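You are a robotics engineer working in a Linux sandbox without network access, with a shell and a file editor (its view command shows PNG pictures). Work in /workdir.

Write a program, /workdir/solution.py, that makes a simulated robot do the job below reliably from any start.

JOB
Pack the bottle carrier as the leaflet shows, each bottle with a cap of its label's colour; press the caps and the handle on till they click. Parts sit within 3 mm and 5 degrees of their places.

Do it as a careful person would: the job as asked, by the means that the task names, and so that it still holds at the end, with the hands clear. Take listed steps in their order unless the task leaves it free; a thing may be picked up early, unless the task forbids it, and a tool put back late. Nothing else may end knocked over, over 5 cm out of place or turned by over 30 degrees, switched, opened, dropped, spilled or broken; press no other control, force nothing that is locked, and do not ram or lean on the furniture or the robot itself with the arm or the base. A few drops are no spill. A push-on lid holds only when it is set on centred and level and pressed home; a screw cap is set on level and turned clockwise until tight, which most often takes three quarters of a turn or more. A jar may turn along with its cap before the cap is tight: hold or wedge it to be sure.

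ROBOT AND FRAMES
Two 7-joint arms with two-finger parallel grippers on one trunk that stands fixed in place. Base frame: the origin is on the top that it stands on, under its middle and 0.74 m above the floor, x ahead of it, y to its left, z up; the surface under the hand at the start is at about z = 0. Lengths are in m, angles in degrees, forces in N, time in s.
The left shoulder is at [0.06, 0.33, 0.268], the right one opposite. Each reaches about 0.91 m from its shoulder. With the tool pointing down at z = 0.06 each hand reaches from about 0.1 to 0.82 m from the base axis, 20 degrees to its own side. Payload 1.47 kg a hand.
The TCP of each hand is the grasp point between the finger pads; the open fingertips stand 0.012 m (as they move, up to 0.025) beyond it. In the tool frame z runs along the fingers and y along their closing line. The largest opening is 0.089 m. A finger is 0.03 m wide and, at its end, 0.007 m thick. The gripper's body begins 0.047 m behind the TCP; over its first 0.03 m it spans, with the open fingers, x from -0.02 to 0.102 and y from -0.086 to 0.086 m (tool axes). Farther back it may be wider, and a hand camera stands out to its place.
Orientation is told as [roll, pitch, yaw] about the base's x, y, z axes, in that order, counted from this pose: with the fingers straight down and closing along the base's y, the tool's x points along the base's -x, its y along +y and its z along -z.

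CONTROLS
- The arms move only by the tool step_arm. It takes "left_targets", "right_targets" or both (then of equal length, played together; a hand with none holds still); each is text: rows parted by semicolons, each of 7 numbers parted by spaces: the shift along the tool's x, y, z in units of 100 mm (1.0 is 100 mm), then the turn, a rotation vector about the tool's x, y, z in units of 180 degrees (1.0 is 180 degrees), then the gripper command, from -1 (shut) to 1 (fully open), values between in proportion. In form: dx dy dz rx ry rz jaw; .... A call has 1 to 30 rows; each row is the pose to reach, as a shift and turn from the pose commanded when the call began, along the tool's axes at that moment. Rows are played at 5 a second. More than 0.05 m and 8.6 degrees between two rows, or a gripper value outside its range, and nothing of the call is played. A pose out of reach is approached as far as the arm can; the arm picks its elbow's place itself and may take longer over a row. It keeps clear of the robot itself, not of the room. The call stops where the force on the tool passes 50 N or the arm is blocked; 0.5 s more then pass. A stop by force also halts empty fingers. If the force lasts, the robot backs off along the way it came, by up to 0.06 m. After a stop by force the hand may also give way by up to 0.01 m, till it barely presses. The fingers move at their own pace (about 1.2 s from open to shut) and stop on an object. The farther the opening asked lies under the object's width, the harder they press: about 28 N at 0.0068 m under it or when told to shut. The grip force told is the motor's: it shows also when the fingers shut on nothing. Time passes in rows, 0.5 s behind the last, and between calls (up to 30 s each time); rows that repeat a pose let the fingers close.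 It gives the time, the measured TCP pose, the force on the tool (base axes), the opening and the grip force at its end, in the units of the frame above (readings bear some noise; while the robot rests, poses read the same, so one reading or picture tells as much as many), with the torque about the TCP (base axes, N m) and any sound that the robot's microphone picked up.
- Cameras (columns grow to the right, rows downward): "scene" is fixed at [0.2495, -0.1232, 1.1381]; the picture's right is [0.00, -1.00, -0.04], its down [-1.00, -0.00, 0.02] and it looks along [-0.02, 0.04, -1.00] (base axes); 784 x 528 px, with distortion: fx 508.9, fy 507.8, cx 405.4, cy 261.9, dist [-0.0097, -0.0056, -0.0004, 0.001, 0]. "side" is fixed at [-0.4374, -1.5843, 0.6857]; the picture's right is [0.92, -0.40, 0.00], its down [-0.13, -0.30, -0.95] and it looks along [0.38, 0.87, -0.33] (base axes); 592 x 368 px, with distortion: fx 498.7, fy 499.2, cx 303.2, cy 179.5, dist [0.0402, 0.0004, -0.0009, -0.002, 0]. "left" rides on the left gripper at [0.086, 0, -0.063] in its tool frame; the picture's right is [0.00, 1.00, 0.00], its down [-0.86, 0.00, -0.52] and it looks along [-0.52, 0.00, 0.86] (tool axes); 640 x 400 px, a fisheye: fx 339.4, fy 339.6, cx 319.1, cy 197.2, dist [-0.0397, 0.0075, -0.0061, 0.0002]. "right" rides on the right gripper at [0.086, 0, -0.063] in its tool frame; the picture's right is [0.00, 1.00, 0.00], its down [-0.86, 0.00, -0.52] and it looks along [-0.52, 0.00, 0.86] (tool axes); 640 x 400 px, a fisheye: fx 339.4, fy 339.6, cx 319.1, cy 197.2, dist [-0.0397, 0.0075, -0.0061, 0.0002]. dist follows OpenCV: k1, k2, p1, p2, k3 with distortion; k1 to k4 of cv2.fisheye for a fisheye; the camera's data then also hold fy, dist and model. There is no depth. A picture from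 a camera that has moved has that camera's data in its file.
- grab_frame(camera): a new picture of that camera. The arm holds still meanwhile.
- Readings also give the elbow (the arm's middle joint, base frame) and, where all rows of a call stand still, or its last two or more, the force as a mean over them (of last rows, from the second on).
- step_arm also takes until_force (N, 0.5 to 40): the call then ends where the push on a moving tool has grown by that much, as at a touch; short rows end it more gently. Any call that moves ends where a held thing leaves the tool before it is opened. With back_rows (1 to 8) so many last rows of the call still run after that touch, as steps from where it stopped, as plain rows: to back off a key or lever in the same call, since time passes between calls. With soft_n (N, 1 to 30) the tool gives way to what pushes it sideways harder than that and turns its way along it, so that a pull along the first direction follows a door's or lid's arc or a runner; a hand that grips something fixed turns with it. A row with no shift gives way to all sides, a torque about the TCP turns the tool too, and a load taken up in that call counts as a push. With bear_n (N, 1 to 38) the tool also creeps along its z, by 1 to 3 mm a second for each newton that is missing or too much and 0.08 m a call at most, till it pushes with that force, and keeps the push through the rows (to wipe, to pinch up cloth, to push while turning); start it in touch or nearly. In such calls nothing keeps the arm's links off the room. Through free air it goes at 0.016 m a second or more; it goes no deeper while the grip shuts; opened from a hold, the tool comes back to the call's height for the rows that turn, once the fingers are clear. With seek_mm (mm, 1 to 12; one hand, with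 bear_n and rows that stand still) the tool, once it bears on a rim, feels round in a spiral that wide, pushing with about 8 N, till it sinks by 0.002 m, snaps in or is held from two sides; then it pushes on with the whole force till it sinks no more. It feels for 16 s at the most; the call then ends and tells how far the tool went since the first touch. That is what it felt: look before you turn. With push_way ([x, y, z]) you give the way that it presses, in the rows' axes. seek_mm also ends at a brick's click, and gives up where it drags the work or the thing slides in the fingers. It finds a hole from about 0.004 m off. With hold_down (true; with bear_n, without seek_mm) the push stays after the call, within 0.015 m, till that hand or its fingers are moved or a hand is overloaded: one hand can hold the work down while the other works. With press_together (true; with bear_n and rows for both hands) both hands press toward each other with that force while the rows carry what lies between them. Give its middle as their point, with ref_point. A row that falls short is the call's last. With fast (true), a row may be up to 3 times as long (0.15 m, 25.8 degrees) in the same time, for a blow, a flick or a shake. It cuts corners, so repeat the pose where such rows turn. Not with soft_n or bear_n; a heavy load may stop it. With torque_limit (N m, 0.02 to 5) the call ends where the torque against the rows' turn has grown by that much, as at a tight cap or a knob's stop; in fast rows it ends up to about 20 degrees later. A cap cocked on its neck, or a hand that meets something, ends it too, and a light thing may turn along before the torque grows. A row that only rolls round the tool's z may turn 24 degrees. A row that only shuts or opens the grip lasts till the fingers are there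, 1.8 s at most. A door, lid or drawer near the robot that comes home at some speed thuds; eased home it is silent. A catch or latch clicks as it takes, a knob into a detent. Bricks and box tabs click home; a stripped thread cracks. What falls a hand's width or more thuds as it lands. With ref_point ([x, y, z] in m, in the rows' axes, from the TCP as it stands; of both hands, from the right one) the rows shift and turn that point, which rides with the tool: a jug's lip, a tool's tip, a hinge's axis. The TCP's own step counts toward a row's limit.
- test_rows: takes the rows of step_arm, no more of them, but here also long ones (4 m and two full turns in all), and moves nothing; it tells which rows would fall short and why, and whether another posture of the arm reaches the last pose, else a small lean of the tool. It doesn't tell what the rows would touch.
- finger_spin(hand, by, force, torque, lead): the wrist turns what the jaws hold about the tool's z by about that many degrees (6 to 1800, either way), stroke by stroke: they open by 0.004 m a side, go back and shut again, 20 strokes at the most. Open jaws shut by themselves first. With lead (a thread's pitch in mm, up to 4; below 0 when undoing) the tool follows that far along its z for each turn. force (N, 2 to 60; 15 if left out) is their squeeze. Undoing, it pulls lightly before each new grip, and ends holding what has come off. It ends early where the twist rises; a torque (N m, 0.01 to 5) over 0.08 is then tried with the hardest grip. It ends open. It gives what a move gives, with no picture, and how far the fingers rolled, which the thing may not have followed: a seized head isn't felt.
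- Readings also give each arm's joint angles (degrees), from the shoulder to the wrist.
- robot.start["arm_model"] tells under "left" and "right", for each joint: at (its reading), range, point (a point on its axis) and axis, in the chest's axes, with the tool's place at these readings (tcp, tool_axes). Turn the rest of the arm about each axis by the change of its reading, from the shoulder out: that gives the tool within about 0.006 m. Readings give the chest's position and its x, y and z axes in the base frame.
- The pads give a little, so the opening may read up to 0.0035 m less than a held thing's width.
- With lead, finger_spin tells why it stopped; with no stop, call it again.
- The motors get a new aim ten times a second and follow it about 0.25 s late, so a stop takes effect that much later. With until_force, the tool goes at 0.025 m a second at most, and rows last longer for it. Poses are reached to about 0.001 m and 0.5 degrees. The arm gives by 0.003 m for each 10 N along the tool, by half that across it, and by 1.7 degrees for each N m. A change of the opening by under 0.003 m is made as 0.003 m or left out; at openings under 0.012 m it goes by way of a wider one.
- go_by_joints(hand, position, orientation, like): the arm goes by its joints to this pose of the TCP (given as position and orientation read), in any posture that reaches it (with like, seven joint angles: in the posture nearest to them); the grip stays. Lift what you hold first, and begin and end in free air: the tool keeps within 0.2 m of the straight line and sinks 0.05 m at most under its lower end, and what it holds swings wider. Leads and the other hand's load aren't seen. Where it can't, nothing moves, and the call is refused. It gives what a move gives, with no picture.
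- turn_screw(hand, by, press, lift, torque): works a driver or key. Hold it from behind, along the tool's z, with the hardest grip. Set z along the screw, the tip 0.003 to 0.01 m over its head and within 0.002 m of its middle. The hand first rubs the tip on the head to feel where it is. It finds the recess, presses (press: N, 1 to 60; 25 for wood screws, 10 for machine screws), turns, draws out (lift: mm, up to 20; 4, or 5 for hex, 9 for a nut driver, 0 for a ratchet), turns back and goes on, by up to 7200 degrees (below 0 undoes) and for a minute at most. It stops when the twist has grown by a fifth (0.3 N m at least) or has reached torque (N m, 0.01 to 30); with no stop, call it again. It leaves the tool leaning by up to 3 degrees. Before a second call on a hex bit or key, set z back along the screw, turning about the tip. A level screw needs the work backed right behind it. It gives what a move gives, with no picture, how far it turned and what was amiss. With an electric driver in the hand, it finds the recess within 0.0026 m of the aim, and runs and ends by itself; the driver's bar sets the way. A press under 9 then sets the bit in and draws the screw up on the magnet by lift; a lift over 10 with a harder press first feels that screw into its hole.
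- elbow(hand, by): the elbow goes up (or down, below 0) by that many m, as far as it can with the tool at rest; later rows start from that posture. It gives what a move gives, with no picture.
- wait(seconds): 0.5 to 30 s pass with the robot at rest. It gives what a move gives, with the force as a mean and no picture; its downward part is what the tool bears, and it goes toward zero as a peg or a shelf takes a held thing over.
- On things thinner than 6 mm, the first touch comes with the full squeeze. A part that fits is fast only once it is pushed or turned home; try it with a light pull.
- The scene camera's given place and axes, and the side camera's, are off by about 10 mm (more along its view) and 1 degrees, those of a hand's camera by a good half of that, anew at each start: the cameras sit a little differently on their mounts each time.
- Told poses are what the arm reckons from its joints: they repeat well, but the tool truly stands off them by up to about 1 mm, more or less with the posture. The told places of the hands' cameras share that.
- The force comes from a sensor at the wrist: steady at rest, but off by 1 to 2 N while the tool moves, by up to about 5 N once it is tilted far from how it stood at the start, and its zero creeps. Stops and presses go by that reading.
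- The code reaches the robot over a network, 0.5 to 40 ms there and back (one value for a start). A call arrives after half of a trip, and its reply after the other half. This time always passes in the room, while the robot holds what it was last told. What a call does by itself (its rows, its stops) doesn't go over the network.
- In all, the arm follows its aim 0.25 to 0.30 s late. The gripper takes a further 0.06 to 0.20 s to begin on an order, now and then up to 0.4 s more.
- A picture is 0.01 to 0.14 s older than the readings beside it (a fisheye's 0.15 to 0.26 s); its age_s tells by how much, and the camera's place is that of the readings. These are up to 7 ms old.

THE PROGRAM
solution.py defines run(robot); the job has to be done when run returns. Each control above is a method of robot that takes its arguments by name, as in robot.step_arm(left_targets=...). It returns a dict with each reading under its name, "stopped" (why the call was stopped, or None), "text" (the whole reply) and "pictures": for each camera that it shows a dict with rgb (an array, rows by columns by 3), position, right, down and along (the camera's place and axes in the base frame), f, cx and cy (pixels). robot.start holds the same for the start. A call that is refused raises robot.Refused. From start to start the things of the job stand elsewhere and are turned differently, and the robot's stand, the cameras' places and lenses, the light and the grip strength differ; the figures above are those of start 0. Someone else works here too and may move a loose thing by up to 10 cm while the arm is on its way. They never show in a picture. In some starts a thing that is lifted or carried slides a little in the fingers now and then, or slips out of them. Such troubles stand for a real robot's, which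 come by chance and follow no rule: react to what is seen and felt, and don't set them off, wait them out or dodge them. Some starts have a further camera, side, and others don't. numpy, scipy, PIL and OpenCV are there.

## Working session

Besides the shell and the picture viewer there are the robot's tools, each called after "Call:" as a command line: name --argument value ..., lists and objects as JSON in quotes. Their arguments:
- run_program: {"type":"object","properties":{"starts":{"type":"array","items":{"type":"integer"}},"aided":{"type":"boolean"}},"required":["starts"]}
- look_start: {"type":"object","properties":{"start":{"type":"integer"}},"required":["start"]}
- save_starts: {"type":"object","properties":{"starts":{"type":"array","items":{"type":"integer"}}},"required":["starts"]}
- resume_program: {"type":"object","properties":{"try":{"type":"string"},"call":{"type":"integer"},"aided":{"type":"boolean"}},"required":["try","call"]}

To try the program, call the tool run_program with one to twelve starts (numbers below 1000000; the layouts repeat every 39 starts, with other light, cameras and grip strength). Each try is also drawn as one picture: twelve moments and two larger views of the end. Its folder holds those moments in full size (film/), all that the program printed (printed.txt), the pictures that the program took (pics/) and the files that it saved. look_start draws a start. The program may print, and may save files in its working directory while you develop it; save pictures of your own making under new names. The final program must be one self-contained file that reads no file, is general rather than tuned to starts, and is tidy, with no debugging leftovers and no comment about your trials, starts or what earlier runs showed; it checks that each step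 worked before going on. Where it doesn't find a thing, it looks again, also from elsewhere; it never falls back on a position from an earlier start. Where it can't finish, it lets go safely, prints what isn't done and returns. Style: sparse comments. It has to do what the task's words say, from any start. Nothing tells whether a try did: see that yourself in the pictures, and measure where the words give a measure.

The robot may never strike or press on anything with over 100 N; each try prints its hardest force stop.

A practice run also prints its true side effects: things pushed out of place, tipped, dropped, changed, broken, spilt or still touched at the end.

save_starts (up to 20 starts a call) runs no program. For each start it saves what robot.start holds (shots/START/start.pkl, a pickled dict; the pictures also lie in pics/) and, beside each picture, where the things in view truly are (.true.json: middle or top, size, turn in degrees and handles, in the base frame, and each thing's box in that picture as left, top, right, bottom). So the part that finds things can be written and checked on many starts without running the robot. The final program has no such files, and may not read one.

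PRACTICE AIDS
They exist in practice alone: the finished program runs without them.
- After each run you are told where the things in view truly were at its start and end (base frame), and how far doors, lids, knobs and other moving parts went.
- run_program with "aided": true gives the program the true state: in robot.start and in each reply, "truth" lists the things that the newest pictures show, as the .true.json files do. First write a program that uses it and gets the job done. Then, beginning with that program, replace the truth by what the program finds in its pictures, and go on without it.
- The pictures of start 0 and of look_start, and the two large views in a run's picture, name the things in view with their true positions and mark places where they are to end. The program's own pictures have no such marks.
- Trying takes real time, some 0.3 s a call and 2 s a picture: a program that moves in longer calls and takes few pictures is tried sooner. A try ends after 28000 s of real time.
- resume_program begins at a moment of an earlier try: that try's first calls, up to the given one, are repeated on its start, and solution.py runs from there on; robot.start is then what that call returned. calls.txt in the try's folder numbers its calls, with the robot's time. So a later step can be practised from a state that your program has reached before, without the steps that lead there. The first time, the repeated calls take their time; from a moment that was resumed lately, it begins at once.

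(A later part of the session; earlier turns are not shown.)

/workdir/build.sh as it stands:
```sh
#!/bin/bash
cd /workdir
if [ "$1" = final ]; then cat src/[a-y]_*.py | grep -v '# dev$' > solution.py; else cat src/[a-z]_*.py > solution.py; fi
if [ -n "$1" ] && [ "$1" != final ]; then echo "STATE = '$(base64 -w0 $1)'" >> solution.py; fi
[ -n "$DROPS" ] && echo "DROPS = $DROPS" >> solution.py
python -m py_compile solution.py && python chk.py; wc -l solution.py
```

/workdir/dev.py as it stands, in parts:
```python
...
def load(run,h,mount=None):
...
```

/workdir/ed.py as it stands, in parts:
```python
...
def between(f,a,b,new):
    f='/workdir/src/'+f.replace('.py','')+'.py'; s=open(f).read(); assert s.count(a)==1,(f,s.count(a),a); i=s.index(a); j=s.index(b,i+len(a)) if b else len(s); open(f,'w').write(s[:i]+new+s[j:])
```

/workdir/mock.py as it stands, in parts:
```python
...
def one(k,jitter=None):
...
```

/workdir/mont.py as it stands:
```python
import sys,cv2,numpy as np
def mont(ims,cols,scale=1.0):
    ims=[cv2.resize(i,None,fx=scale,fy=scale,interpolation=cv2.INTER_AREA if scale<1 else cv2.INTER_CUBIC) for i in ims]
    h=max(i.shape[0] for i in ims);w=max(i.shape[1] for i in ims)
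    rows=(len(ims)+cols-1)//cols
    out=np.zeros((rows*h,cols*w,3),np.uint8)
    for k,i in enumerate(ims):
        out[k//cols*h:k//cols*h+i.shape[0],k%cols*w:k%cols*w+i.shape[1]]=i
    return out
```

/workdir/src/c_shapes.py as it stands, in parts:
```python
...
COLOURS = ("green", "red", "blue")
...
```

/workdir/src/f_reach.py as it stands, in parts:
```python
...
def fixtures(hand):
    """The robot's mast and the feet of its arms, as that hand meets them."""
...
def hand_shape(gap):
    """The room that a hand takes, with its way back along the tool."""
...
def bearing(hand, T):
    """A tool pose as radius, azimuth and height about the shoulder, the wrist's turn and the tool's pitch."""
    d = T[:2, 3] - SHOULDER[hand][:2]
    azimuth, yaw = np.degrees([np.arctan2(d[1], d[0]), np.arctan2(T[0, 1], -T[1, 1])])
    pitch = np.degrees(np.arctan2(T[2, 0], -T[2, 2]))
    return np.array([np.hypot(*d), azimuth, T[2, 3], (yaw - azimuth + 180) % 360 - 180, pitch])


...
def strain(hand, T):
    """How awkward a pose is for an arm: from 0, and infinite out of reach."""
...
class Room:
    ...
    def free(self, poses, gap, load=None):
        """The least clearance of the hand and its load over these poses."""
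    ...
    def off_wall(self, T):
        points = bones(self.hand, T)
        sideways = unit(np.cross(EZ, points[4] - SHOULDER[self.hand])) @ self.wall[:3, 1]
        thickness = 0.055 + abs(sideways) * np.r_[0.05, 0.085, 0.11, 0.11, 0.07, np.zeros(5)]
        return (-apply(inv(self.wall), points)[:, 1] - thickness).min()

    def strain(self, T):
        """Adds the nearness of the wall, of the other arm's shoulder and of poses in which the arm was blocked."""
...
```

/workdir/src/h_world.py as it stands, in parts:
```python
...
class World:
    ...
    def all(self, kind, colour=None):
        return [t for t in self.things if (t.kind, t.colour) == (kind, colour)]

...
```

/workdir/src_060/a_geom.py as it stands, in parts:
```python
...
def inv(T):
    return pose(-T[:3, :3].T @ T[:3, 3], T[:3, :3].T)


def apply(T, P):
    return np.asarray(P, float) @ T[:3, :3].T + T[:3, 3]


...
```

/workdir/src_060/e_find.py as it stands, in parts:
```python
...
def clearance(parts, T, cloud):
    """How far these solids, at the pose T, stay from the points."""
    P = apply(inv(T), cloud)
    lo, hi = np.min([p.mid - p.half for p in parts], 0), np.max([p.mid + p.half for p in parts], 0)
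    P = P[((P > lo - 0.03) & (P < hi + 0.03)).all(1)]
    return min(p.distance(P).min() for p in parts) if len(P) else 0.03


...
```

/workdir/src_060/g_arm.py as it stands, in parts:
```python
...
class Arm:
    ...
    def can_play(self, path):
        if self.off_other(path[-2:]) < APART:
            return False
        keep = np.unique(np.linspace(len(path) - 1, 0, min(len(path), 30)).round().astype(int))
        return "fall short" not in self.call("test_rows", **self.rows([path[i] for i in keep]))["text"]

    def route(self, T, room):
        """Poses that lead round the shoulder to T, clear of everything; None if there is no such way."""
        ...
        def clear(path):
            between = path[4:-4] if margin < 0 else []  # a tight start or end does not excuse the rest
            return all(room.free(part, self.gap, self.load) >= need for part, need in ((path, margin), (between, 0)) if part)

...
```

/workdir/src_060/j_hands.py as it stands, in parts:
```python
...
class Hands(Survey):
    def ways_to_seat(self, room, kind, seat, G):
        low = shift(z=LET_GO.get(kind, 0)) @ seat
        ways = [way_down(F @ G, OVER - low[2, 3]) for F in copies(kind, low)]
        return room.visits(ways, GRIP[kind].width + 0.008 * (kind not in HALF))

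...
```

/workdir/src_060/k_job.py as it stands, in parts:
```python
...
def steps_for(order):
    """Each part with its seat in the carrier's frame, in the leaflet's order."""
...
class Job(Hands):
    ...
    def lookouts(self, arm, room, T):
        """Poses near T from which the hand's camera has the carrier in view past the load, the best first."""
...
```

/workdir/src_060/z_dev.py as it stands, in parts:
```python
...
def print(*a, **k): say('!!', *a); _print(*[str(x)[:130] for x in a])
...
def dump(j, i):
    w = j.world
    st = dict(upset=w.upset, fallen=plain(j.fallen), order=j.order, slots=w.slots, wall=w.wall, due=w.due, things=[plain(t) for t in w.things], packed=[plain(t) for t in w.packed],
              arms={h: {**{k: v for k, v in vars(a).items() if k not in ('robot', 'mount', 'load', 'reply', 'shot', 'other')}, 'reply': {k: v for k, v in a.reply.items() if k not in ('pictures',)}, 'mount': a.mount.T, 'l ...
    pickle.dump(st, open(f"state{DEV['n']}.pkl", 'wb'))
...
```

```bash
cd /workdir; ./build.sh >/dev/null; cat > t80.py <<'E'
from mock import *
import pickle
j,msg=one(33); print(msg)
arm=[a for a in j.arms.values() if a.load][0]; w=j.world; step=steps_for(COLOURS)[-1]
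room=w.room(arm.hand); C=w.one('carrier').T
print('aim',arm.bearing.round(2),'free',room.free([arm.aim],arm.gap,arm.load),room.free([arm.aim],arm.gap), 'gap',arm.gap)
print('other',arm.other.bearing.round(2))
for c,way in itertools.islice(j.ways_to_seat(room,'handle',C@step.T,inv(arm.load.T)),6):
    print('way',round(c,2),bearing(arm.hand,way[0]).round(2),room.free([way[0]],arm.gap,arm.load))
    for T in j.lookouts(arm,room,way[0])[:6]:
        p=arm.route(T,room)
        print('  ',bearing(arm.hand,T).round(2),round(room.free([T],arm.gap,arm.load),3),round(room.off_wall(T),3),round(room.strain(T),2),p and len(p), p and arm.can_play(p+list(way)))
pickle.dump(dict(aim=arm.aim,load=arm.load.T),open('t80.pkl','wb'))
E
OMP_NUM_THREADS=1 python t80.py 2>&1 | cut -c1-200
```

```text
33 FAIL handle: the handle cannot be brought to its seat rows 2615 wall -0.007 apart 0.19 58s l30 l-20 l0 l-20 l-30 l-10 l-20 l0 l-10 l-20 l-30 l-10 l-20 l0 l-10 l30
aim [   0.24 -104.06    0.23  144.33   30.  ] free -0.02630957416324653 -0.02630957416324653 gap 0.024
other [  0.4  -70.     0.36   0.     0.  ]
way 2.44 [   0.33   -0.61    0.23 -142.39   30.  ] 0.02200000000000002
   [   0.33   14.32    0.23 -157.32   30.  ] 0.03 0.052 4.09 None None
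   [   0.41   -5.54    0.23 -137.46   30.  ] 0.03 0.107 1.9 None None
   [   0.38   -9.63    0.23 -133.37   30.  ] 0.03 0.098 1.45 None None
   [   0.29   11.26    0.23 -154.26   30.  ] 0.03 0.032 4.17 None None
   [   0.44   -1.99    0.23 -141.01   30.  ] 0.03 0.116 2.29 None None
   [   0.36   16.76    0.23 -159.76   30.  ] 0.03 0.069 4.36 None None
```

```bash
cd /workdir; cat >> t80.py <<'E'
import dev
def prof(path): return ' '.join(f"{1000*room.free([P],arm.gap,arm.load):.0f}" for P in path)
T=j.lookouts(arm,room,way[0])[0]
seen=[]
_f=room.free
def spy(poses,gap,load=None):
    if len(poses)>10: seen.append(poses)
    return _f(poses,gap,load)
room.free=spy; arm.route(T,room); room.free=_f
for p in seen[:8]: print(len(p),prof(p))
for f in fixtures('left'): print(f.kind, clearance(hand_shape(0.024),arm.aim,apply(f.T,f.cloud)))
E
OMP_NUM_THREADS=1 python t80.py 2>&1 | tail -n 13 | cut -c1-220
```

```text
way 2.44 [   0.33   -0.61    0.23 -142.39   30.  ] 0.02200000000000002
   [   0.33   14.32    0.23 -157.32   30.  ] 0.03 0.052 4.09 None None
   [   0.41   -5.54    0.23 -137.46   30.  ] 0.03 0.107 1.9 None None
   [   0.38   -9.63    0.23 -133.37   30.  ] 0.03 0.098 1.45 None None
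   [   0.29   11.26    0.23 -154.26   30.  ] 0.03 0.032 4.17 None None
   [   0.44   -1.99    0.23 -141.01   30.  ] 0.03 0.116 2.29 None None
   [   0.36   16.76    0.23 -159.76   30.  ] 0.03 0.069 4.36 None None
44 -26 -5 -4 -4 -2 6 23 30 30 30 30 30 30 30 30 30 30 30 30 30 30 30 30 30 30 30 30 30 30 30 30 30 30 30 30 30 30 30 30 30 30 30 30 30
36 -2 6 23 30 30 30 30 30 30 30 30 30 30 30 30 30 30 30 30 30 30 30 30 30 30 30 30 30 30 30 30 30 30 30 30 30
mast 0.03
pole -0.02630957416324653
foot 0.03
foot 0.03
```

```bash
cd /workdir; cat > e.py <<'E'
from ed import *
between('g_arm','        def clear(path):','        for knots in plans:','''        def clear(path):
            if margin >= 0:
                return room.free(path, self.gap, self.load) >= margin
            spare = np.array([room.free([P], self.gap, self.load) for P in path])
            stretches = [tight for tight, _ in itertools.groupby(spare < 0)]  # a tight start or end does not excuse the rest
            return spare.min() >= margin and not any(stretches[1:-1]) and all(spare[9:-9] >= 0)

''')
E
cat ed.py; python e.py; sed -n 172,195p src/g_arm.py
```

```text
def sub(f,a,b):
    f='/workdir/src/'+f.replace('.py','')+'.py'; s=open(f).read(); assert s.count(a)==1,(f,s.count(a),a); open(f,'w').write(s.replace(a,b))
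def between(f,a,b,new):
    f='/workdir/src/'+f.replace('.py','')+'.py'; s=open(f).read(); assert s.count(a)==1,(f,s.count(a),a); i=s.index(a); j=s.index(b,i+len(a)) if b else len(s); open(f,'w').write(s[:i]+new+s[j:])
            via = [(min(max(p[0], 0.28), far), p[1], max(min(a[2], b[2]), high), p[3], lean * p[4])
                   for p, (far, high) in zip((a, b), pair)]
            plans.append([a, *np.array(via), b])
        ends = room.free([self.aim, T], self.gap, self.load)
        margin, gap = min(0.015, ends - 0.2 * abs(ends)), min(APART, 0.95 * self.off_other([self.aim]))
        ample = min(0.04, room.off_wall(self.aim), room.off_wall(T)) - 0.01
        least, best = min(ample, 0), None

        def clear(path):
            if margin >= 0:
                return room.free(path, self.gap, self.load) >= margin
            spare = np.array([room.free([P], self.gap, self.load) for P in path])
            stretches = [tight for tight, _ in itertools.groupby(spare < 0)]  # a tight start or end does not excuse the rest
            return spare.min() >= margin and not any(stretches[1:-1]) and all(spare[9:-9] >= 0)

        for knots in plans:
            path = straight(self.aim, at_bearing(self.hand, *a))
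            for p, q in zip(knots, knots[1:]):
                d = np.abs(q - p)
                length = np.linalg.norm([d[0], np.radians(d[1]) * max(p[0], q[0]), d[2]])
                n = int(np.ceil(max(length / 0.04, np.hypot((q - p)[[1, 3]].sum(), d[4]) / 7.5, d[3] / 12)))
                path += [at_bearing(self.hand, *(p + (q - p) * (i + 1) / n)) for i in range(n)]
            path += straight(path[-1], T)
            spans = [np.linalg.norm(limbs(self.hand, P)[0]) for P in path]
```

```bash
cd /workdir; ./build.sh >/dev/null; OMP_NUM_THREADS=1 timeout 570 python mock.py 33 17 0 1 2 3 4 5 6 7 8 11 12 13 2>&1 | cut -c1-150
```

```text
33 ok rows 2810 wall -0.007 apart 0.19 59s l30 l-20 l0 l-20 l-30 l-10 l-20 l0 l-10 l-20 l-30 l-10 l-20 l0 l-10 l30
17 ok rows 2364 wall 0.031 apart 0.19 48s r30 r0 r0 r0 r-20 r0 r10 r0 r30 r0 r10 r0 r0 r0 r0 r0
 0 ok rows 2674 wall 0.038 apart 0.17 59s r30 r0 r0 r0 r0 l0 l-20 l0 l0 r0 r-10 r-20 r-30 r0 r-30 r0
 1 ok rows 2739 wall 0.033 apart 0.22 57s r30 r-10 r0 r10 r30 r0 r0 r0 l0 r-20 r-30 r0 r0 r0 r0 r0
 2 ok rows 2582 wall 0.031 apart 0.20 53s r10 r-20 r-20 r-10 r-10 r0 r0 r0 r0 r-10 r-20 r0 r0 r0 r-10 r-10
 3 ok rows 2475 wall 0.049 apart 0.27 39s r30 l0 l0 l0 l0 l0 l0 l0 l-10 l0 l-20 l0 l0 l0 l0 l0
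 4 ok rows 2649 wall 0.074 apart 0.24 52s r30 r0 r-20 r0 l0 r0 l0 l0 l-20 r0 r-20 r0 r0 r0 r-20 r0
 5 ok rows 2623 wall 0.062 apart 0.20 53s r30 l0 l0 l0 l0 l0 l0 l0 l-10 l0 l0 l0 r0 r-10 r-20 l0
 6 ok rows 2546 wall 0.046 apart 0.21 53s r30 r0 r0 l0 l-10 l10 l-10 l0 l-10 l0 r0 r0 r-10 r0 r0 l0
 7 ok rows 2552 wall 0.052 apart 0.24 52s r30 r0 r0 l-10 l-10 l0 l0 l0 l-10 l0 l0 l-10 l-10 r0 r0 l0
 8 ok rows 2467 wall 0.054 apart 0.20 56s r30 r0 r0 r0 l0 l-10 l-10 l0 l0 l0 l0 r0 r-30 r0 r-20 l0
11 ok rows 2670 wall 0.040 apart 0.27 55s l30 l0 l0 l0 l-10 l0 l0 l0 l-10 l0 r-20 r0 r-20 r0 r0 l0
12 ok rows 2716 wall 0.084 apart 0.19 57s l30 l-10 l-20 l0 l0 l-10 l-20 l0 l0 l-10 l-20 l-10 l0 l-10 l0 l0
13 ok rows 2542 wall 0.130 apart 0.26 63s r30 r0 r0 r0 r0 r0 l0 l0 l-20 l0 l0 r-20 r-20 r-10 r-30 r20
```

```bash
cd /workdir; (OMP_NUM_THREADS=1 nohup python mock.py 14 15 16 18 19 20 21 22 23 24 25 26 27 28 29 30 31 32 34 35 36 37 38 > mock.out 2>&1 &); sleep 8; ./build.sh final | tail -n 1; cp solution.py final_b.py; rm -rf src_063; cp -r src src_063; awk 'length>130' solution.py | wc -l; grep -c "# dev" solution.py
```

```text
2268 solution.py
0
0
```

Call:
run_program --starts '[110,112,113,114,115,116,117,118,119,120,121,150]'

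```text
start 110: the program ran to its end; ended at 1026 s after 639 calls; force stops 0; side effects: none; picture: runs/063_start110/film.png
truly, at the start (base frame, m): wooden bottle carrier middle [0.331, 0.065, 0.089], turned 6.0 degrees; long divider middle [0.353, -0.229, 0.038], turned -97.0 degrees; short divider middle [0.273, -0.218, 0.038], turned -97.0 degrees; short divider middle [0.313, -0.223, 0.038], turned -97.0 degrees; oil bottle middle [0.37, 0.479, 0.063], turned -122.0 degrees; oil bottle middle [0.258, 0.314, 0.063], turned -164.0 degrees; vinegar bottle middle [0.468, 0.285, 0.063], turned 101.0 degrees; vinegar bottle middle [0.453, 0.365, 0.063], turned 177.0 degrees; must bottle middle [0.089, 0.108, 0.063], turned 118.0 degrees; must bottle middle [0.33, 0.206, 0.063], turned -18.0 degrees; green bottle cap middle [0.087, -0.196, 0.014], turned -18.0 degrees; green bottle cap middle [0.189, 0.201, 0.014], turned 95.0 degrees; red bottle cap middle [0.306, -0.102, 0.014], turned 128.0 degrees; red bottle cap middle [0.12, -0.105, 0.014], turned 60.0 degrees; blue bottle cap middle [0.4, -0.157, 0.014], turned -166.0 degrees; blue bottle cap middle [0.358, -0.067, 0.014], turned -94.0 degrees
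truly, at the end (base frame, m): wooden bottle carrier middle [0.333, 0.066, 0.089], turned 6.0 degrees; long divider middle [0.333, 0.066, 0.038], turned -174.0 degrees; short divider middle [0.358, 0.068, 0.038], turned 96.0 degrees; short divider middle [0.309, 0.063, 0.038], turned -84.0 degrees; oil bottle middle [0.379, 0.094, 0.071], turned -172.0 degrees; oil bottle middle [0.385, 0.047, 0.071], turned -143.0 degrees; vinegar bottle middle [0.336, 0.042, 0.071], turned 17.0 degrees; vinegar bottle middle [0.332, 0.089, 0.071], turned -166.0 degrees; must bottle middle [0.287, 0.037, 0.071], turned 170.0 degrees; must bottle middle [0.283, 0.085, 0.071], turned 48.0 degrees; green bottle cap middle [0.385, 0.047, 0.124], turned -42.0 degrees; green bottle cap middle [0.379, 0.094, 0.124], turned 86.0 degrees; red bottle cap middle [0.332, 0.089, 0.124], turned 122.0 degrees; red bottle cap middle [0.336, 0.042, 0.124], turned 38.0 degrees; blue bottle cap middle [0.283, 0.085, 0.124], turned -147.0 degrees; blue bottle cap middle [0.287, 0.037, 0.124], turned -103.0 degrees
red bottle: the left arm stopped in row 5 (left hand): the held thing left the tool; the commanded pose is now the measured one
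The red bottle fell
The carrier is packed.

start 112: the program ran to its end; ended at 968 s after 615 calls; force stops 0; side effects: none; picture: runs/063_start112/film.png
truly, at the start (base frame, m): wooden bottle carrier middle [0.267, -0.024, 0.089], turned 84.0 degrees; long divider middle [0.402, -0.191, 0.038], turned -60.0 degrees; short divider middle [0.333, -0.231, 0.038], turned -60.0 degrees; short divider middle [0.368, -0.211, 0.038], turned -60.0 degrees; oil bottle middle [0.413, 0.305, 0.063], turned 69.0 degrees; oil bottle middle [0.376, 0.054, 0.063], turned 121.0 degrees; vinegar bottle middle [0.315, 0.284, 0.063], turned 162.0 degrees; vinegar bottle middle [0.159, -0.021, 0.063], turned 72.0 degrees; must bottle middle [0.195, 0.251, 0.063], turned 51.0 degrees; must bottle middle [0.115, 0.049, 0.063], turned -177.0 degrees; green bottle cap middle [0.169, -0.256, 0.014], turned 25.0 degrees; green bottle cap middle [0.3, -0.387, 0.014], turned 170.0 degrees; red bottle cap middle [0.147, -0.112, 0.014], turned -26.0 degrees; red bottle cap middle [0.211, -0.359, 0.014], turned -124.0 degrees; blue bottle cap middle [0.145, 0.153, 0.014], turned -8.0 degrees; blue bottle cap middle [0.397, -0.057, 0.014], turned -29.0 degrees
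truly, at the end (base frame, m): wooden bottle carrier middle [0.268, -0.024, 0.089], turned 84.0 degrees; long divider middle [0.269, -0.024, 0.038], turned 84.0 degrees; short divider middle [0.271, 0.0, 0.038], turned -6.0 degrees; short divider middle [0.266, -0.049, 0.038], turned -6.0 degrees; oil bottle middle [0.299, 0.021, 0.071], turned 17.0 degrees; oil bottle middle [0.249, 0.026, 0.071], turned 130.0 degrees; vinegar bottle middle [0.244, -0.023, 0.071], turned 66.0 degrees; vinegar bottle middle [0.293, -0.027, 0.071], turned 126.0 degrees; must bottle middle [0.288, -0.076, 0.071], turned 120.0 degrees; must bottle middle [0.24, -0.07, 0.071], turned -168.0 degrees; green bottle cap middle [0.299, 0.021, 0.124], turned -57.0 degrees; green bottle cap middle [0.249, 0.026, 0.124], turned -107.0 degrees; red bottle cap middle [0.244, -0.023, 0.124], turned -108.0 degrees; red bottle cap middle [0.293, -0.027, 0.124], turned -40.0 degrees; blue bottle cap middle [0.288, -0.076, 0.124], turned 109.0 degrees; blue bottle cap middle [0.24, -0.07, 0.124], turned -5.0 degrees
The carrier is packed.

start 113: the program ran to its end; ended at 1035 s after 682 calls; force stops 0; side effects: none; picture: runs/063_start113/film.png
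truly, at the start (base frame, m): wooden bottle carrier middle [0.243, 0.093, 0.089], turned -32.0 degrees; long divider middle [0.442, -0.108, 0.038], turned -79.0 degrees; short divider middle [0.364, -0.124, 0.038], turned -79.0 degrees; short divider middle [0.403, -0.116, 0.038], turned -79.0 degrees; oil bottle middle [0.402, 0.306, 0.063], turned 95.0 degrees; oil bottle middle [0.302, 0.307, 0.063], turned 69.0 degrees; vinegar bottle middle [0.197, 0.351, 0.063], turned 46.0 degrees; vinegar bottle middle [0.423, 0.111, 0.063], turned 73.0 degrees; must bottle middle [0.405, 0.467, 0.063], turned -30.0 degrees; must bottle middle [0.521, 0.483, 0.063], turned 109.0 degrees; green bottle cap middle [0.422, 0.038, 0.014], turned 104.0 degrees; green bottle cap middle [0.288, -0.036, 0.014], turned -142.0 degrees; red bottle cap middle [0.356, -0.222, 0.014], turned 122.0 degrees; red bottle cap middle [0.097, -0.059, 0.014], turned -37.0 degrees; blue bottle cap middle [0.098, -0.005, 0.014], turned -66.0 degrees; blue bottle cap middle [0.265, -0.152, 0.014], turned 65.0 degrees
truly, at the end (base frame, m): wooden bottle carrier middle [0.242, 0.092, 0.089], turned -32.0 degrees; long divider middle [0.242, 0.091, 0.038], turned -32.0 degrees; short divider middle [0.221, 0.104, 0.038], turned -122.0 degrees; short divider middle [0.262, 0.079, 0.038], turned -122.0 degrees; oil bottle middle [0.188, 0.096, 0.071], turned 33.0 degrees; oil bottle middle [0.212, 0.139, 0.071], turned 52.0 degrees; vinegar bottle middle [0.255, 0.112, 0.071], turned 14.0 degrees; vinegar bottle middle [0.228, 0.07, 0.071], turned 56.0 degrees; must bottle middle [0.297, 0.085, 0.071], turned -126.0 degrees; must bottle middle [0.27, 0.044, 0.071], turned 96.0 degrees; green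 bottle cap middle [0.188, 0.096, 0.124], turned 103.0 degrees; green bottle cap middle [0.212, 0.139, 0.124], turned -101.0 degrees; red bottle cap middle [0.228, 0.07, 0.124], turned 117.0 degrees; red bottle cap middle [0.255, 0.112, 0.124], turned -54.0 degrees; blue bottle cap middle [0.297, 0.085, 0.124], turned -144.0 degrees; blue bottle cap middle [0.27, 0.044, 0.124], turned 78.0 degrees
short divider: the short divider sticks
handle: the handle is not where it was
The carrier is packed.

start 114: the program ran to its end; ended at 1087 s after 669 calls; force stops 0; side effects: none; picture: runs/063_start114/film.png
truly, at the start (base frame, m): wooden bottle carrier middle [0.295, -0.1, 0.089], turned -90.0 degrees; long divider middle [0.358, -0.364, 0.038], turned -111.0 degrees; short divider middle [0.284, -0.336, 0.038], turned -111.0 degrees; short divider middle [0.321, -0.35, 0.038], turned -111.0 degrees; oil bottle middle [0.418, -0.193, 0.063], turned -160.0 degrees; oil bottle middle [0.397, -0.086, 0.063], turned 157.0 degrees; vinegar bottle middle [0.287, 0.047, 0.063], turned 154.0 degrees; vinegar bottle middle [0.187, 0.127, 0.063], turned -152.0 degrees; must bottle middle [0.154, 0.264, 0.063], turned -91.0 degrees; must bottle middle [0.338, 0.122, 0.063], turned 130.0 degrees; green bottle cap middle [0.169, -0.025, 0.014], turned -130.0 degrees; green bottle cap middle [0.312, -0.503, 0.014], turned 139.0 degrees; red bottle cap middle [0.252, -0.241, 0.014], turned 148.0 degrees; red bottle cap middle [0.196, -0.376, 0.014], turned 132.0 degrees; blue bottle cap middle [0.194, -0.107, 0.014], turned 22.0 degrees; blue bottle cap middle [0.129, -0.504, 0.014], turned -89.0 degrees
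truly, at the end (base frame, m): wooden bottle carrier middle [0.296, -0.101, 0.089], turned -90.0 degrees; long divider middle [0.296, -0.101, 0.038], turned -90.0 degrees; short divider middle [0.296, -0.125, 0.038], turned -180.0 degrees; short divider middle [0.296, -0.076, 0.038], turned 0.0 degrees; oil bottle middle [0.32, -0.051, 0.071], turned -65.0 degrees; oil bottle middle [0.271, -0.052, 0.071], turned -172.0 degrees; vinegar bottle middle [0.27, -0.101, 0.071], turned -176.0 degrees; vinegar bottle middle [0.321, -0.1, 0.071], turned -137.0 degrees; must bottle middle [0.321, -0.149, 0.071], turned -31.0 degrees; must bottle middle [0.271, -0.15, 0.071], turned 103.0 degrees; green bottle cap middle [0.32, -0.051, 0.124], turned -103.0 degrees; green bottle cap middle [0.271, -0.052, 0.124], turned -146.0 degrees; red bottle cap middle [0.27, -0.101, 0.124], turned -136.0 degrees; red bottle cap middle [0.321, -0.1, 0.124], turned -92.0 degrees; blue bottle cap middle [0.271, -0.15, 0.124], turned -68.0 degrees; blue bottle cap middle [0.321, -0.149, 0.124], turned 32.0 degrees
green bottle: the right arm stopped in row 4 (right hand): the held thing left the tool; the commanded pose is now the measured one
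The green bottle fell
red cap: the red cap is not where it was
The carrier is packed.

start 115: the program ran to its end; ended at 1004 s after 642 calls; force stops 0; side effects: none; picture: runs/063_start115/film.png
truly, at the start (base frame, m): wooden bottle carrier middle [0.271, 0.083, 0.089], turned 8.0 degrees; long divider middle [0.38, -0.073, 0.038], turned -106.0 degrees; short divider middle [0.303, -0.05, 0.038], turned -106.0 degrees; short divider middle [0.342, -0.061, 0.038], turned -106.0 degrees; oil bottle middle [0.345, 0.283, 0.063], turned 54.0 degrees; oil bottle middle [0.173, 0.371, 0.063], turned -88.0 degrees; vinegar bottle middle [0.289, 0.206, 0.063], turned -26.0 degrees; vinegar bottle middle [0.25, 0.283, 0.063], turned -82.0 degrees; must bottle middle [0.11, 0.436, 0.063], turned 21.0 degrees; must bottle middle [0.107, 0.212, 0.063], turned 55.0 degrees; green bottle cap middle [0.224, -0.049, 0.014], turned 14.0 degrees; green bottle cap middle [0.117, 0.029, 0.014], turned 59.0 degrees; red bottle cap middle [0.26, -0.242, 0.014], turned -73.0 degrees; red bottle cap middle [0.389, -0.192, 0.014], turned 118.0 degrees; blue bottle cap middle [0.559, -0.096, 0.014], turned 4.0 degrees; blue bottle cap middle [0.409, 0.081, 0.014], turned -160.0 degrees
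truly, at the end (base frame, m): wooden bottle carrier middle [0.272, 0.082, 0.089], turned 8.0 degrees; long divider middle [0.273, 0.082, 0.038], turned -172.0 degrees; short divider middle [0.296, 0.085, 0.038], turned -82.0 degrees; short divider middle [0.248, 0.078, 0.038], turned -82.0 degrees; oil bottle middle [0.317, 0.112, 0.071], turned 46.0 degrees; oil bottle middle [0.323, 0.063, 0.071], turned 129.0 degrees; vinegar bottle middle [0.269, 0.105, 0.071], turned 27.0 degrees; vinegar bottle middle [0.276, 0.058, 0.071], turned -149.0 degrees; must bottle middle [0.228, 0.051, 0.071], turned -62.0 degrees; must bottle middle [0.222, 0.099, 0.071], turned 153.0 degrees; green bottle cap middle [0.317, 0.112, 0.124], turned 21.0 degrees; green bottle cap middle [0.323, 0.063, 0.124], turned 67.0 degrees; red bottle cap middle [0.276, 0.058, 0.124], turned -44.0 degrees; red bottle cap middle [0.269, 0.105, 0.124], turned 140.0 degrees; blue bottle cap middle [0.222, 0.099, 0.124], turned -33.0 degrees; blue bottle cap middle [0.228, 0.051, 0.124], turned -124.0 degrees
The carrier is packed.

start 116: the program ran to its end; ended at 997 s after 655 calls; force stops 0; side effects: none; picture: runs/063_start116/film.png
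truly, at the start (base frame, m): wooden bottle carrier middle [0.289, 0.281, 0.089], turned 9.0 degrees; long divider middle [0.471, 0.019, 0.038], turned -81.0 degrees; short divider middle [0.392, 0.007, 0.038], turned -81.0 degrees; short divider middle [0.431, 0.013, 0.038], turned -81.0 degrees; oil bottle middle [0.374, 0.404, 0.063], turned -158.0 degrees; oil bottle middle [0.072, 0.501, 0.063], turned -46.0 degrees; vinegar bottle middle [0.173, 0.528, 0.063], turned -159.0 degrees; vinegar bottle middle [0.438, 0.275, 0.063], turned -50.0 degrees; must bottle middle [0.542, 0.459, 0.063], turned 81.0 degrees; must bottle middle [0.45, 0.609, 0.063], turned 113.0 degrees; green bottle cap middle [0.14, -0.036, 0.014], turned -161.0 degrees; green bottle cap middle [0.261, 0.015, 0.014], turned -57.0 degrees; red bottle cap middle [0.473, 0.183, 0.014], turned 39.0 degrees; red bottle cap middle [0.102, 0.132, 0.014], turned 6.0 degrees; blue bottle cap middle [0.187, -0.047, 0.014], turned 69.0 degrees; blue bottle cap middle [0.273, 0.17, 0.014], turned -93.0 degrees
truly, at the end (base frame, m): wooden bottle carrier middle [0.292, 0.279, 0.089], turned 9.0 degrees; long divider middle [0.293, 0.279, 0.038], turned 9.0 degrees; short divider middle [0.316, 0.283, 0.038], turned -81.0 degrees; short divider middle [0.268, 0.275, 0.038], turned -81.0 degrees; oil bottle middle [0.336, 0.311, 0.071], turned 167.0 degrees; oil bottle middle [0.344, 0.264, 0.071], turned -82.0 degrees; vinegar bottle middle [0.288, 0.303, 0.071], turned 169.0 degrees; vinegar bottle middle [0.297, 0.255, 0.071], turned -71.0 degrees; must bottle middle [0.249, 0.247, 0.071], turned 31.0 degrees; must bottle middle [0.24, 0.295, 0.071], turned 103.0 degrees; green bottle cap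 middle [0.336, 0.311, 0.124], turned -110.0 degrees; green bottle cap middle [0.344, 0.264, 0.124], turned 12.0 degrees; red bottle cap middle [0.288, 0.303, 0.124], turned 103.0 degrees; red bottle cap middle [0.297, 0.255, 0.124], turned 42.0 degrees; blue bottle cap middle [0.24, 0.295, 0.124], turned 106.0 degrees; blue bottle cap middle [0.249, 0.247, 0.124], turned -54.0 degrees
green cap: the green cap is not where it was
The carrier is packed.

start 117: the program ran to its end; ended at 1061 s after 689 calls; force stops 0; side effects: none; picture: runs/063_start117/film.png
truly, at the start (base frame, m): wooden bottle carrier middle [0.333, -0.14, 0.089], turned 115.0 degrees; long divider middle [0.435, -0.385, 0.038], turned -90.0 degrees; short divider middle [0.355, -0.385, 0.038], turned -90.0 degrees; short divider middle [0.395, -0.385, 0.038], turned -90.0 degrees; oil bottle middle [0.118, -0.092, 0.063], turned -134.0 degrees; oil bottle middle [0.196, -0.065, 0.063], turned 6.0 degrees; vinegar bottle middle [0.064, 0.208, 0.063], turned -114.0 degrees; vinegar bottle middle [0.228, 0.316, 0.063], turned -30.0 degrees; must bottle middle [0.236, 0.08, 0.063], turned -143.0 degrees; must bottle middle [0.113, 0.086, 0.063], turned 110.0 degrees; green bottle cap middle [0.182, -0.474, 0.014], turned -101.0 degrees; green bottle cap middle [0.373, -0.472, 0.014], turned -118.0 degrees; red bottle cap middle [0.227, -0.407, 0.014], turned -15.0 degrees; red bottle cap middle [0.164, -0.373, 0.014], turned 82.0 degrees; blue bottle cap middle [0.174, -0.262, 0.014], turned 7.0 degrees; blue bottle cap middle [0.301, -0.448, 0.014], turned -113.0 degrees
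truly, at the end (base frame, m): wooden bottle carrier middle [0.335, -0.139, 0.089], turned 115.0 degrees; long divider middle [0.335, -0.139, 0.038], turned 115.0 degrees; short divider middle [0.325, -0.117, 0.038], turned 25.0 degrees; short divider middle [0.346, -0.161, 0.038], turned 25.0 degrees; oil bottle middle [0.293, -0.104, 0.071], turned -125.0 degrees; oil bottle middle [0.337, -0.084, 0.071], turned -76.0 degrees; vinegar bottle middle [0.358, -0.129, 0.071], turned 0.0 degrees; vinegar bottle middle [0.314, -0.149, 0.071], turned -110.0 degrees; must bottle middle [0.335, -0.193, 0.071], turned -133.0 degrees; must bottle middle [0.379, -0.173, 0.071], turned 105.0 degrees; green bottle cap middle [0.337, -0.084, 0.124], turned -57.0 degrees; green bottle cap middle [0.293, -0.104, 0.124], turned -33.0 degrees; red bottle cap middle [0.314, -0.149, 0.124], turned 40.0 degrees; red bottle cap middle [0.358, -0.129, 0.124], turned 122.0 degrees; blue bottle cap middle [0.379, -0.173, 0.124], turned 92.0 degrees; blue bottle cap middle [0.335, -0.193, 0.124], turned -99.0 degrees
red bottle: the left arm stopped in row 5 (left hand): the held thing left the tool; the commanded pose is now the measured one
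The red bottle fell
The carrier is packed.

start 118: the program ran to its end; ended at 1032 s after 659 calls; force stops 0; side effects: none; picture: runs/063_start118/film.png
truly, at the start (base frame, m): wooden bottle carrier middle [0.203, -0.163, 0.089], turned -10.0 degrees; long divider middle [0.383, -0.329, 0.038], turned -63.0 degrees; short divider middle [0.312, -0.365, 0.038], turned -63.0 degrees; short divider middle [0.347, -0.347, 0.038], turned -63.0 degrees; oil bottle middle [0.413, 0.184, 0.063], turned 135.0 degrees; oil bottle middle [0.332, 0.41, 0.063], turned -76.0 degrees; vinegar bottle middle [0.164, -0.015, 0.063], turned 87.0 degrees; vinegar bottle middle [0.373, -0.032, 0.063], turned -90.0 degrees; must bottle middle [0.25, 0.173, 0.063], turned -23.0 degrees; must bottle middle [0.28, -0.015, 0.063], turned 148.0 degrees; green bottle cap middle [0.223, -0.306, 0.014], turned 161.0 degrees; green bottle cap middle [0.068, -0.197, 0.014], turned -44.0 degrees; red bottle cap middle [0.429, -0.1, 0.014], turned -66.0 degrees; red bottle cap middle [0.453, -0.206, 0.014], turned 56.0 degrees; blue bottle cap middle [0.414, -0.15, 0.014], turned -154.0 degrees; blue bottle cap middle [0.491, -0.31, 0.014], turned 44.0 degrees
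truly, at the end (base frame, m): wooden bottle carrier middle [0.203, -0.16, 0.089], turned -10.0 degrees; long divider middle [0.203, -0.16, 0.038], turned 170.0 degrees; short divider middle [0.179, -0.156, 0.038], turned 80.0 degrees; short divider middle [0.227, -0.165, 0.038], turned 80.0 degrees; oil bottle middle [0.151, -0.176, 0.071], turned -131.0 degrees; oil bottle middle [0.159, -0.128, 0.071], turned 2.0 degrees; vinegar bottle middle [0.208, -0.136, 0.071], turned 47.0 degrees; vinegar bottle middle [0.199, -0.184, 0.071], turned -161.0 degrees; must bottle middle [0.255, -0.144, 0.071], turned -33.0 degrees; must bottle middle [0.246, -0.193, 0.071], turned 108.0 degrees; green bottle cap middle [0.151, -0.176, 0.124], turned 122.0 degrees; green bottle cap middle [0.159, -0.128, 0.124], turned -58.0 degrees; red bottle cap middle [0.199, -0.184, 0.124], turned -62.0 degrees; red bottle cap middle [0.208, -0.136, 0.124], turned 75.0 degrees; blue bottle cap middle [0.255, -0.144, 0.124], turned -179.0 degrees; blue bottle cap middle [0.246, -0.193, 0.124], turned 78.0 degrees
The carrier is packed.

start 119: the program ran to its end; ended at 1211 s after 773 calls; force stops 0; side effects: none; picture: runs/063_start119/film.png
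truly, at the start (base frame, m): wooden bottle carrier middle [0.229, -0.234, 0.089], turned 179.0 degrees; long divider middle [0.407, -0.417, 0.038], turned -116.0 degrees; short divider middle [0.335, -0.382, 0.038], turned -116.0 degrees; short divider middle [0.371, -0.4, 0.038], turned -116.0 degrees; oil bottle middle [0.102, 0.12, 0.063], turned 87.0 degrees; oil bottle middle [0.295, 0.03, 0.063], turned -43.0 degrees; vinegar bottle middle [0.284, 0.15, 0.063], turned -50.0 degrees; vinegar bottle middle [0.056, -0.088, 0.063], turned 115.0 degrees; must bottle middle [0.377, -0.168, 0.063], turned -58.0 degrees; must bottle middle [0.487, 0.03, 0.063], turned 46.0 degrees; green bottle cap middle [0.203, -0.374, 0.014], turned -151.0 degrees; green bottle cap middle [0.322, -0.548, 0.014], turned 81.0 degrees; red bottle cap middle [0.128, -0.608, 0.014], turned 119.0 degrees; red bottle cap middle [0.296, -0.494, 0.014], turned -100.0 degrees; blue bottle cap middle [0.251, -0.347, 0.014], turned -101.0 degrees; blue bottle cap middle [0.392, -0.611, 0.014], turned -178.0 degrees
truly, at the end (base frame, m): wooden bottle carrier middle [0.298, -0.258, 0.089], turned 179.0 degrees; long divider middle [0.298, -0.258, 0.038], turned 179.0 degrees; short divider middle [0.322, -0.259, 0.038], turned 89.0 degrees; short divider middle [0.273, -0.258, 0.038], turned -91.0 degrees; oil bottle middle [0.249, -0.234, 0.071], turned 176.0 degrees; oil bottle middle [0.249, -0.283, 0.071], turned -119.0 degrees; vinegar bottle middle [0.298, -0.282, 0.071], turned -125.0 degrees; vinegar bottle middle [0.299, -0.233, 0.071], turned 71.0 degrees; must bottle middle [0.346, -0.283, 0.071], turned -60.0 degrees; must bottle middle [0.347, -0.235, 0.071], turned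 31.0 degrees; green bottle cap middle [0.249, -0.234, 0.124], turned -62.0 degrees; green bottle cap middle [0.249, -0.283, 0.124], turned 142.0 degrees; red bottle cap middle [0.298, -0.282, 0.124], turned -173.0 degrees; red bottle cap middle [0.299, -0.233, 0.124], turned -72.0 degrees; blue bottle cap middle [0.347, -0.235, 0.124], turned -41.0 degrees; blue bottle cap middle [0.346, -0.283, 0.124], turned -135.0 degrees
short divider: the short divider sticks
short divider: the short divider turned in the fingers
short divider: the short divider cannot be brought to its seat
The carrier is packed.

start 120: the program ran to its end; ended at 954 s after 606 calls; force stops 0; side effects: none; picture: runs/063_start120/film.png
truly, at the start (base frame, m): wooden bottle carrier middle [0.394, 0.28, 0.089], turned 77.0 degrees; long divider middle [0.352, 0.029, 0.038], turned -95.0 degrees; short divider middle [0.272, 0.035, 0.038], turned -95.0 degrees; short divider middle [0.312, 0.032, 0.038], turned -95.0 degrees; oil bottle middle [0.228, 0.444, 0.063], turned -115.0 degrees; oil bottle middle [0.242, 0.608, 0.063], turned -58.0 degrees; vinegar bottle middle [0.265, 0.245, 0.063], turned -21.0 degrees; vinegar bottle middle [0.501, 0.505, 0.063], turned -135.0 degrees; must bottle middle [0.145, 0.456, 0.063], turned -169.0 degrees; must bottle middle [0.078, 0.568, 0.063], turned -147.0 degrees; green bottle cap middle [0.222, 0.141, 0.014], turned 25.0 degrees; green bottle cap middle [0.163, 0.184, 0.014], turned -106.0 degrees; red bottle cap middle [0.134, 0.067, 0.014], turned -92.0 degrees; red bottle cap middle [0.144, -0.042, 0.014], turned -60.0 degrees; blue bottle cap middle [0.393, -0.113, 0.014], turned 5.0 degrees; blue bottle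 cap middle [0.35, -0.169, 0.014], turned 164.0 degrees
truly, at the end (base frame, m): wooden bottle carrier middle [0.394, 0.28, 0.089], turned 77.0 degrees; long divider middle [0.394, 0.28, 0.038], turned -103.0 degrees; short divider middle [0.4, 0.304, 0.038], turned -13.0 degrees; short divider middle [0.389, 0.257, 0.038], turned -13.0 degrees; oil bottle middle [0.43, 0.321, 0.071], turned 156.0 degrees; oil bottle middle [0.382, 0.334, 0.071], turned -71.0 degrees; vinegar bottle middle [0.417, 0.275, 0.071], turned -34.0 degrees; vinegar bottle middle [0.371, 0.286, 0.071], turned -57.0 degrees; must bottle middle [0.407, 0.227, 0.071], turned 163.0 degrees; must bottle middle [0.36, 0.237, 0.071], turned 51.0 degrees; green bottle cap middle [0.382, 0.334, 0.124], turned 88.0 degrees; green bottle cap middle [0.43, 0.321, 0.124], turned -86.0 degrees; red bottle cap middle [0.371, 0.286, 0.124], turned -31.0 degrees; red bottle cap middle [0.417, 0.275, 0.124], turned -28.0 degrees; blue bottle cap middle [0.407, 0.227, 0.124], turned 97.0 degrees; blue bottle cap middle [0.36, 0.237, 0.124], turned 166.0 degrees
blue cap: the blue cap is not where it was
The carrier is packed.

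start 121: the program ran to its end; ended at 1079 s after 703 calls; force stops 0; side effects: none; picture: runs/063_start121/film.png
truly, at the start (base frame, m): wooden bottle carrier middle [0.308, -0.093, 0.089], turned -89.0 degrees; long divider middle [0.344, -0.294, 0.038], turned -94.0 degrees; short divider middle [0.264, -0.287, 0.038], turned -94.0 degrees; short divider middle [0.304, -0.29, 0.038], turned -94.0 degrees; oil bottle middle [0.226, 0.154, 0.063], turned -72.0 degrees; oil bottle middle [0.459, -0.002, 0.063], turned 156.0 degrees; vinegar bottle middle [0.34, 0.288, 0.063], turned -83.0 degrees; vinegar bottle middle [0.272, 0.048, 0.063], turned -57.0 degrees; must bottle middle [0.105, 0.227, 0.063], turned -169.0 degrees; must bottle middle [0.209, 0.363, 0.063], turned -164.0 degrees; green bottle cap middle [0.204, -0.34, 0.014], turned 149.0 degrees; green bottle cap middle [0.381, -0.422, 0.014], turned -128.0 degrees; red bottle cap middle [0.471, -0.331, 0.014], turned 178.0 degrees; red bottle cap middle [0.181, -0.009, 0.014], turned -170.0 degrees; blue bottle cap middle [0.151, -0.198, 0.014], turned 101.0 degrees; blue bottle cap middle [0.415, -0.171, 0.014], turned 112.0 degrees
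truly, at the end (base frame, m): wooden bottle carrier middle [0.311, -0.09, 0.089], turned -88.0 degrees; long divider middle [0.311, -0.09, 0.038], turned -88.0 degrees; short divider middle [0.312, -0.115, 0.038], turned 2.0 degrees; short divider middle [0.311, -0.066, 0.038], turned 2.0 degrees; oil bottle middle [0.334, -0.042, 0.071], turned -77.0 degrees; oil bottle middle [0.285, -0.042, 0.071], turned 171.0 degrees; vinegar bottle middle [0.337, -0.091, 0.071], turned -119.0 degrees; vinegar bottle middle [0.287, -0.092, 0.071], turned -38.0 degrees; must bottle middle [0.338, -0.138, 0.071], turned -76.0 degrees; must bottle middle [0.288, -0.141, 0.071], turned 124.0 degrees; green bottle cap middle [0.334, -0.042, 0.124], turned 115.0 degrees; green bottle cap middle [0.285, -0.042, 0.124], turned -66.0 degrees; red bottle cap middle [0.287, -0.092, 0.124], turned -135.0 degrees; red bottle cap middle [0.337, -0.091, 0.124], turned -178.0 degrees; blue bottle cap middle [0.338, -0.138, 0.124], turned 119.0 degrees; blue bottle cap middle [0.288, -0.141, 0.124], turned 178.0 degrees
green bottle: the right arm stopped in row 4 (right hand): the held thing left the tool; the commanded pose is now the measured one
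The green bottle fell
handle: the right arm stopped in row 5 (right hand): the held thing left the tool; the commanded pose is now the measured one
The handle fell
The carrier is packed.

start 150: the program ran to its end; ended at 1422 s after 851 calls; force stops 0; side effects: none; picture: runs/063_start150/film.png
truly, at the start (base frame, m): wooden bottle carrier middle [0.405, 0.339, 0.089], turned 37.0 degrees; long divider middle [0.435, 0.602, 0.038], turned 39.0 degrees; short divider middle [0.486, 0.54, 0.038], turned 39.0 degrees; short divider middle [0.46, 0.571, 0.038], turned 39.0 degrees; oil bottle middle [0.505, 0.236, 0.063], turned -26.0 degrees; oil bottle middle [0.202, 0.134, 0.063], turned 166.0 degrees; vinegar bottle middle [0.104, 0.061, 0.063], turned 116.0 degrees; vinegar bottle middle [0.154, -0.078, 0.063], turned 130.0 degrees; must bottle middle [0.357, 0.106, 0.063], turned 171.0 degrees; must bottle middle [0.351, -0.055, 0.063], turned 179.0 degrees; green bottle cap middle [0.527, 0.297, 0.014], turned 116.0 degrees; green bottle cap middle [0.594, 0.474, 0.014], turned -156.0 degrees; red bottle cap middle [0.596, 0.542, 0.014], turned -162.0 degrees; red bottle cap middle [0.336, 0.206, 0.014], turned 74.0 degrees; blue bottle cap middle [0.7, 0.478, 0.014], turned -120.0 degrees; blue bottle cap middle [0.58, 0.274, 0.014], turned -143.0 degrees
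truly, at the end (base frame, m): wooden bottle carrier middle [0.409, 0.34, 0.089], turned 36.0 degrees; long divider middle [0.409, 0.34, 0.038], turned -144.0 degrees; short divider middle [0.429, 0.354, 0.038], turned 126.0 degrees; short divider middle [0.389, 0.326, 0.038], turned -54.0 degrees; oil bottle middle [0.355, 0.332, 0.071], turned 111.0 degrees; oil bottle middle [0.383, 0.292, 0.071], turned -129.0 degrees; vinegar bottle middle [0.395, 0.359, 0.071], turned 107.0 degrees; vinegar bottle middle [0.424, 0.321, 0.071], turned 165.0 degrees; must bottle middle [0.463, 0.349, 0.071], turned -95.0 degrees; must bottle middle [0.435, 0.388, 0.071], turned -132.0 degrees; green bottle cap middle [0.383, 0.292, 0.124], turned 92.0 degrees; green bottle cap middle [0.355, 0.332, 0.124], turned -27.0 degrees; red bottle cap middle [0.395, 0.359, 0.124], turned -126.0 degrees; red bottle cap middle [0.424, 0.321, 0.124], turned 127.0 degrees; blue bottle cap middle [0.435, 0.388, 0.124], turned -147.0 degrees; blue bottle cap middle [0.463, 0.349, 0.124], turned -106.0 degrees
blue cap: the left arm stopped in row 6 (left hand): the held thing left the tool; the commanded pose is now the measured one
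The blue cap fell
blue cap: the left arm stopped in row 5 (left hand): the held thing left the tool; the commanded pose is now the measured one
The blue cap fell
blue cap: the left arm stopped in row 6 (left hand): the arm was blocked (hand on something outside); the commanded pose is now the measured one
blue cap: the left arm stopped in row 6 (left hand): the arm was blocked (hand on something outside); the commanded pose is now the measured one
blue cap: the left arm stopped in row 6 (left hand): the held thing left the tool; the commanded pose is now the measured one
The blue cap fell
The carrier is packed.
```

```bash
cd /workdir; cmp solution.py final_b.py && echo same; cut -c1-60 mock.out; ls runs/063_start150 runs/063_start150/film; grep -n -i "blocked" runs/063_start150/calls.txt | cut -c1-300
```

```text
same
14 ok rows 2730 wall 0.071 apart 0.26 62s r30 r0 r0 r0 l0 l0
15 ok rows 2528 wall 0.075 apart 0.25 62s r30 r0 r0 r0 r-10 
16 ok rows 2633 wall 0.069 apart 0.24 108s l30 l0 l0 l0 l0 l
18 ok rows 2502 wall 0.050 apart 0.26 126s r30 r0 r0 l0 l0 l
19 ok rows 2520 wall 0.040 apart 0.25 97s r30 r0 r0 r0 l0 l0
20 ok rows 2683 wall 0.049 apart 0.21 96s r30 r-10 r-20 r0 r
21 ok rows 2658 wall 0.061 apart 0.27 73s r30 r0 r0 r0 r0 r0
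22 ok rows 2529 wall 0.043 apart 0.20 69s r30 r0 r-20 r0 r0 
23 ok rows 2727 wall 0.047 apart 0.27 79s r30 r0 l0 l0 l0 l0
24 ok rows 2538 wall 0.031 apart 0.20 71s r30 r0 r0 l0 l-20 
25 ok rows 2617 wall 0.052 apart 0.23 92s r30 r0 l0 l0 l0 l0
26 ok rows 2640 wall 0.049 apart 0.19 68s r30 r-10 r-20 r0 r
27 ok rows 2691 wall 0.076 apart 0.28 76s r30 r0 r-10 r0 l0 
28 ok rows 2559 wall 0.090 apart 0.24 88s r30 r0 l0 l0 l0 l0
29 ok rows 2579 wall 0.063 apart 0.26 84s r30 r0 r0 r0 l-10 
30 ok rows 2435 wall 0.112 apart 0.24 71s r30 r0 r0 r0 l0 l0
31 ok rows 2550 wall 0.063 apart 0.22 89s r30 l0 l0 l0 l-10 
32 ok rows 2498 wall 0.106 apart 0.27 75s r30 r0 r0 l0 l0 l0
34 ok rows 2630 wall 0.080 apart 0.25 88s r30 r0 r0 r0 l0 l0
35 ok rows 2486 wall 0.058 apart 0.25 69s l30 l0 l0 l0 l0 l0
36 ok rows 2587 wall 0.048 apart 0.28 99s r30 r0 r-20 r0 r0 
37 ok rows 2666 wall 0.035 apart 0.22 100s r30 l0 l0 l0 l-20
38 ok rows 2557 wall 0.061 apart 0.24 45s l10 l0 l-20 l0 l0 
runs/063_start150:
calls.txt
film
film.png
pics
printed.txt
solution.py

runs/063_start150/film:
00_0s.png
01_44s.png
02_87s.png
03_139s.png
04_220s.png
05_346s.png
06_474s.png
07_649s.png
08_810s.png
09_1008s.png
10_1184s.png
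11_1422s.png
```

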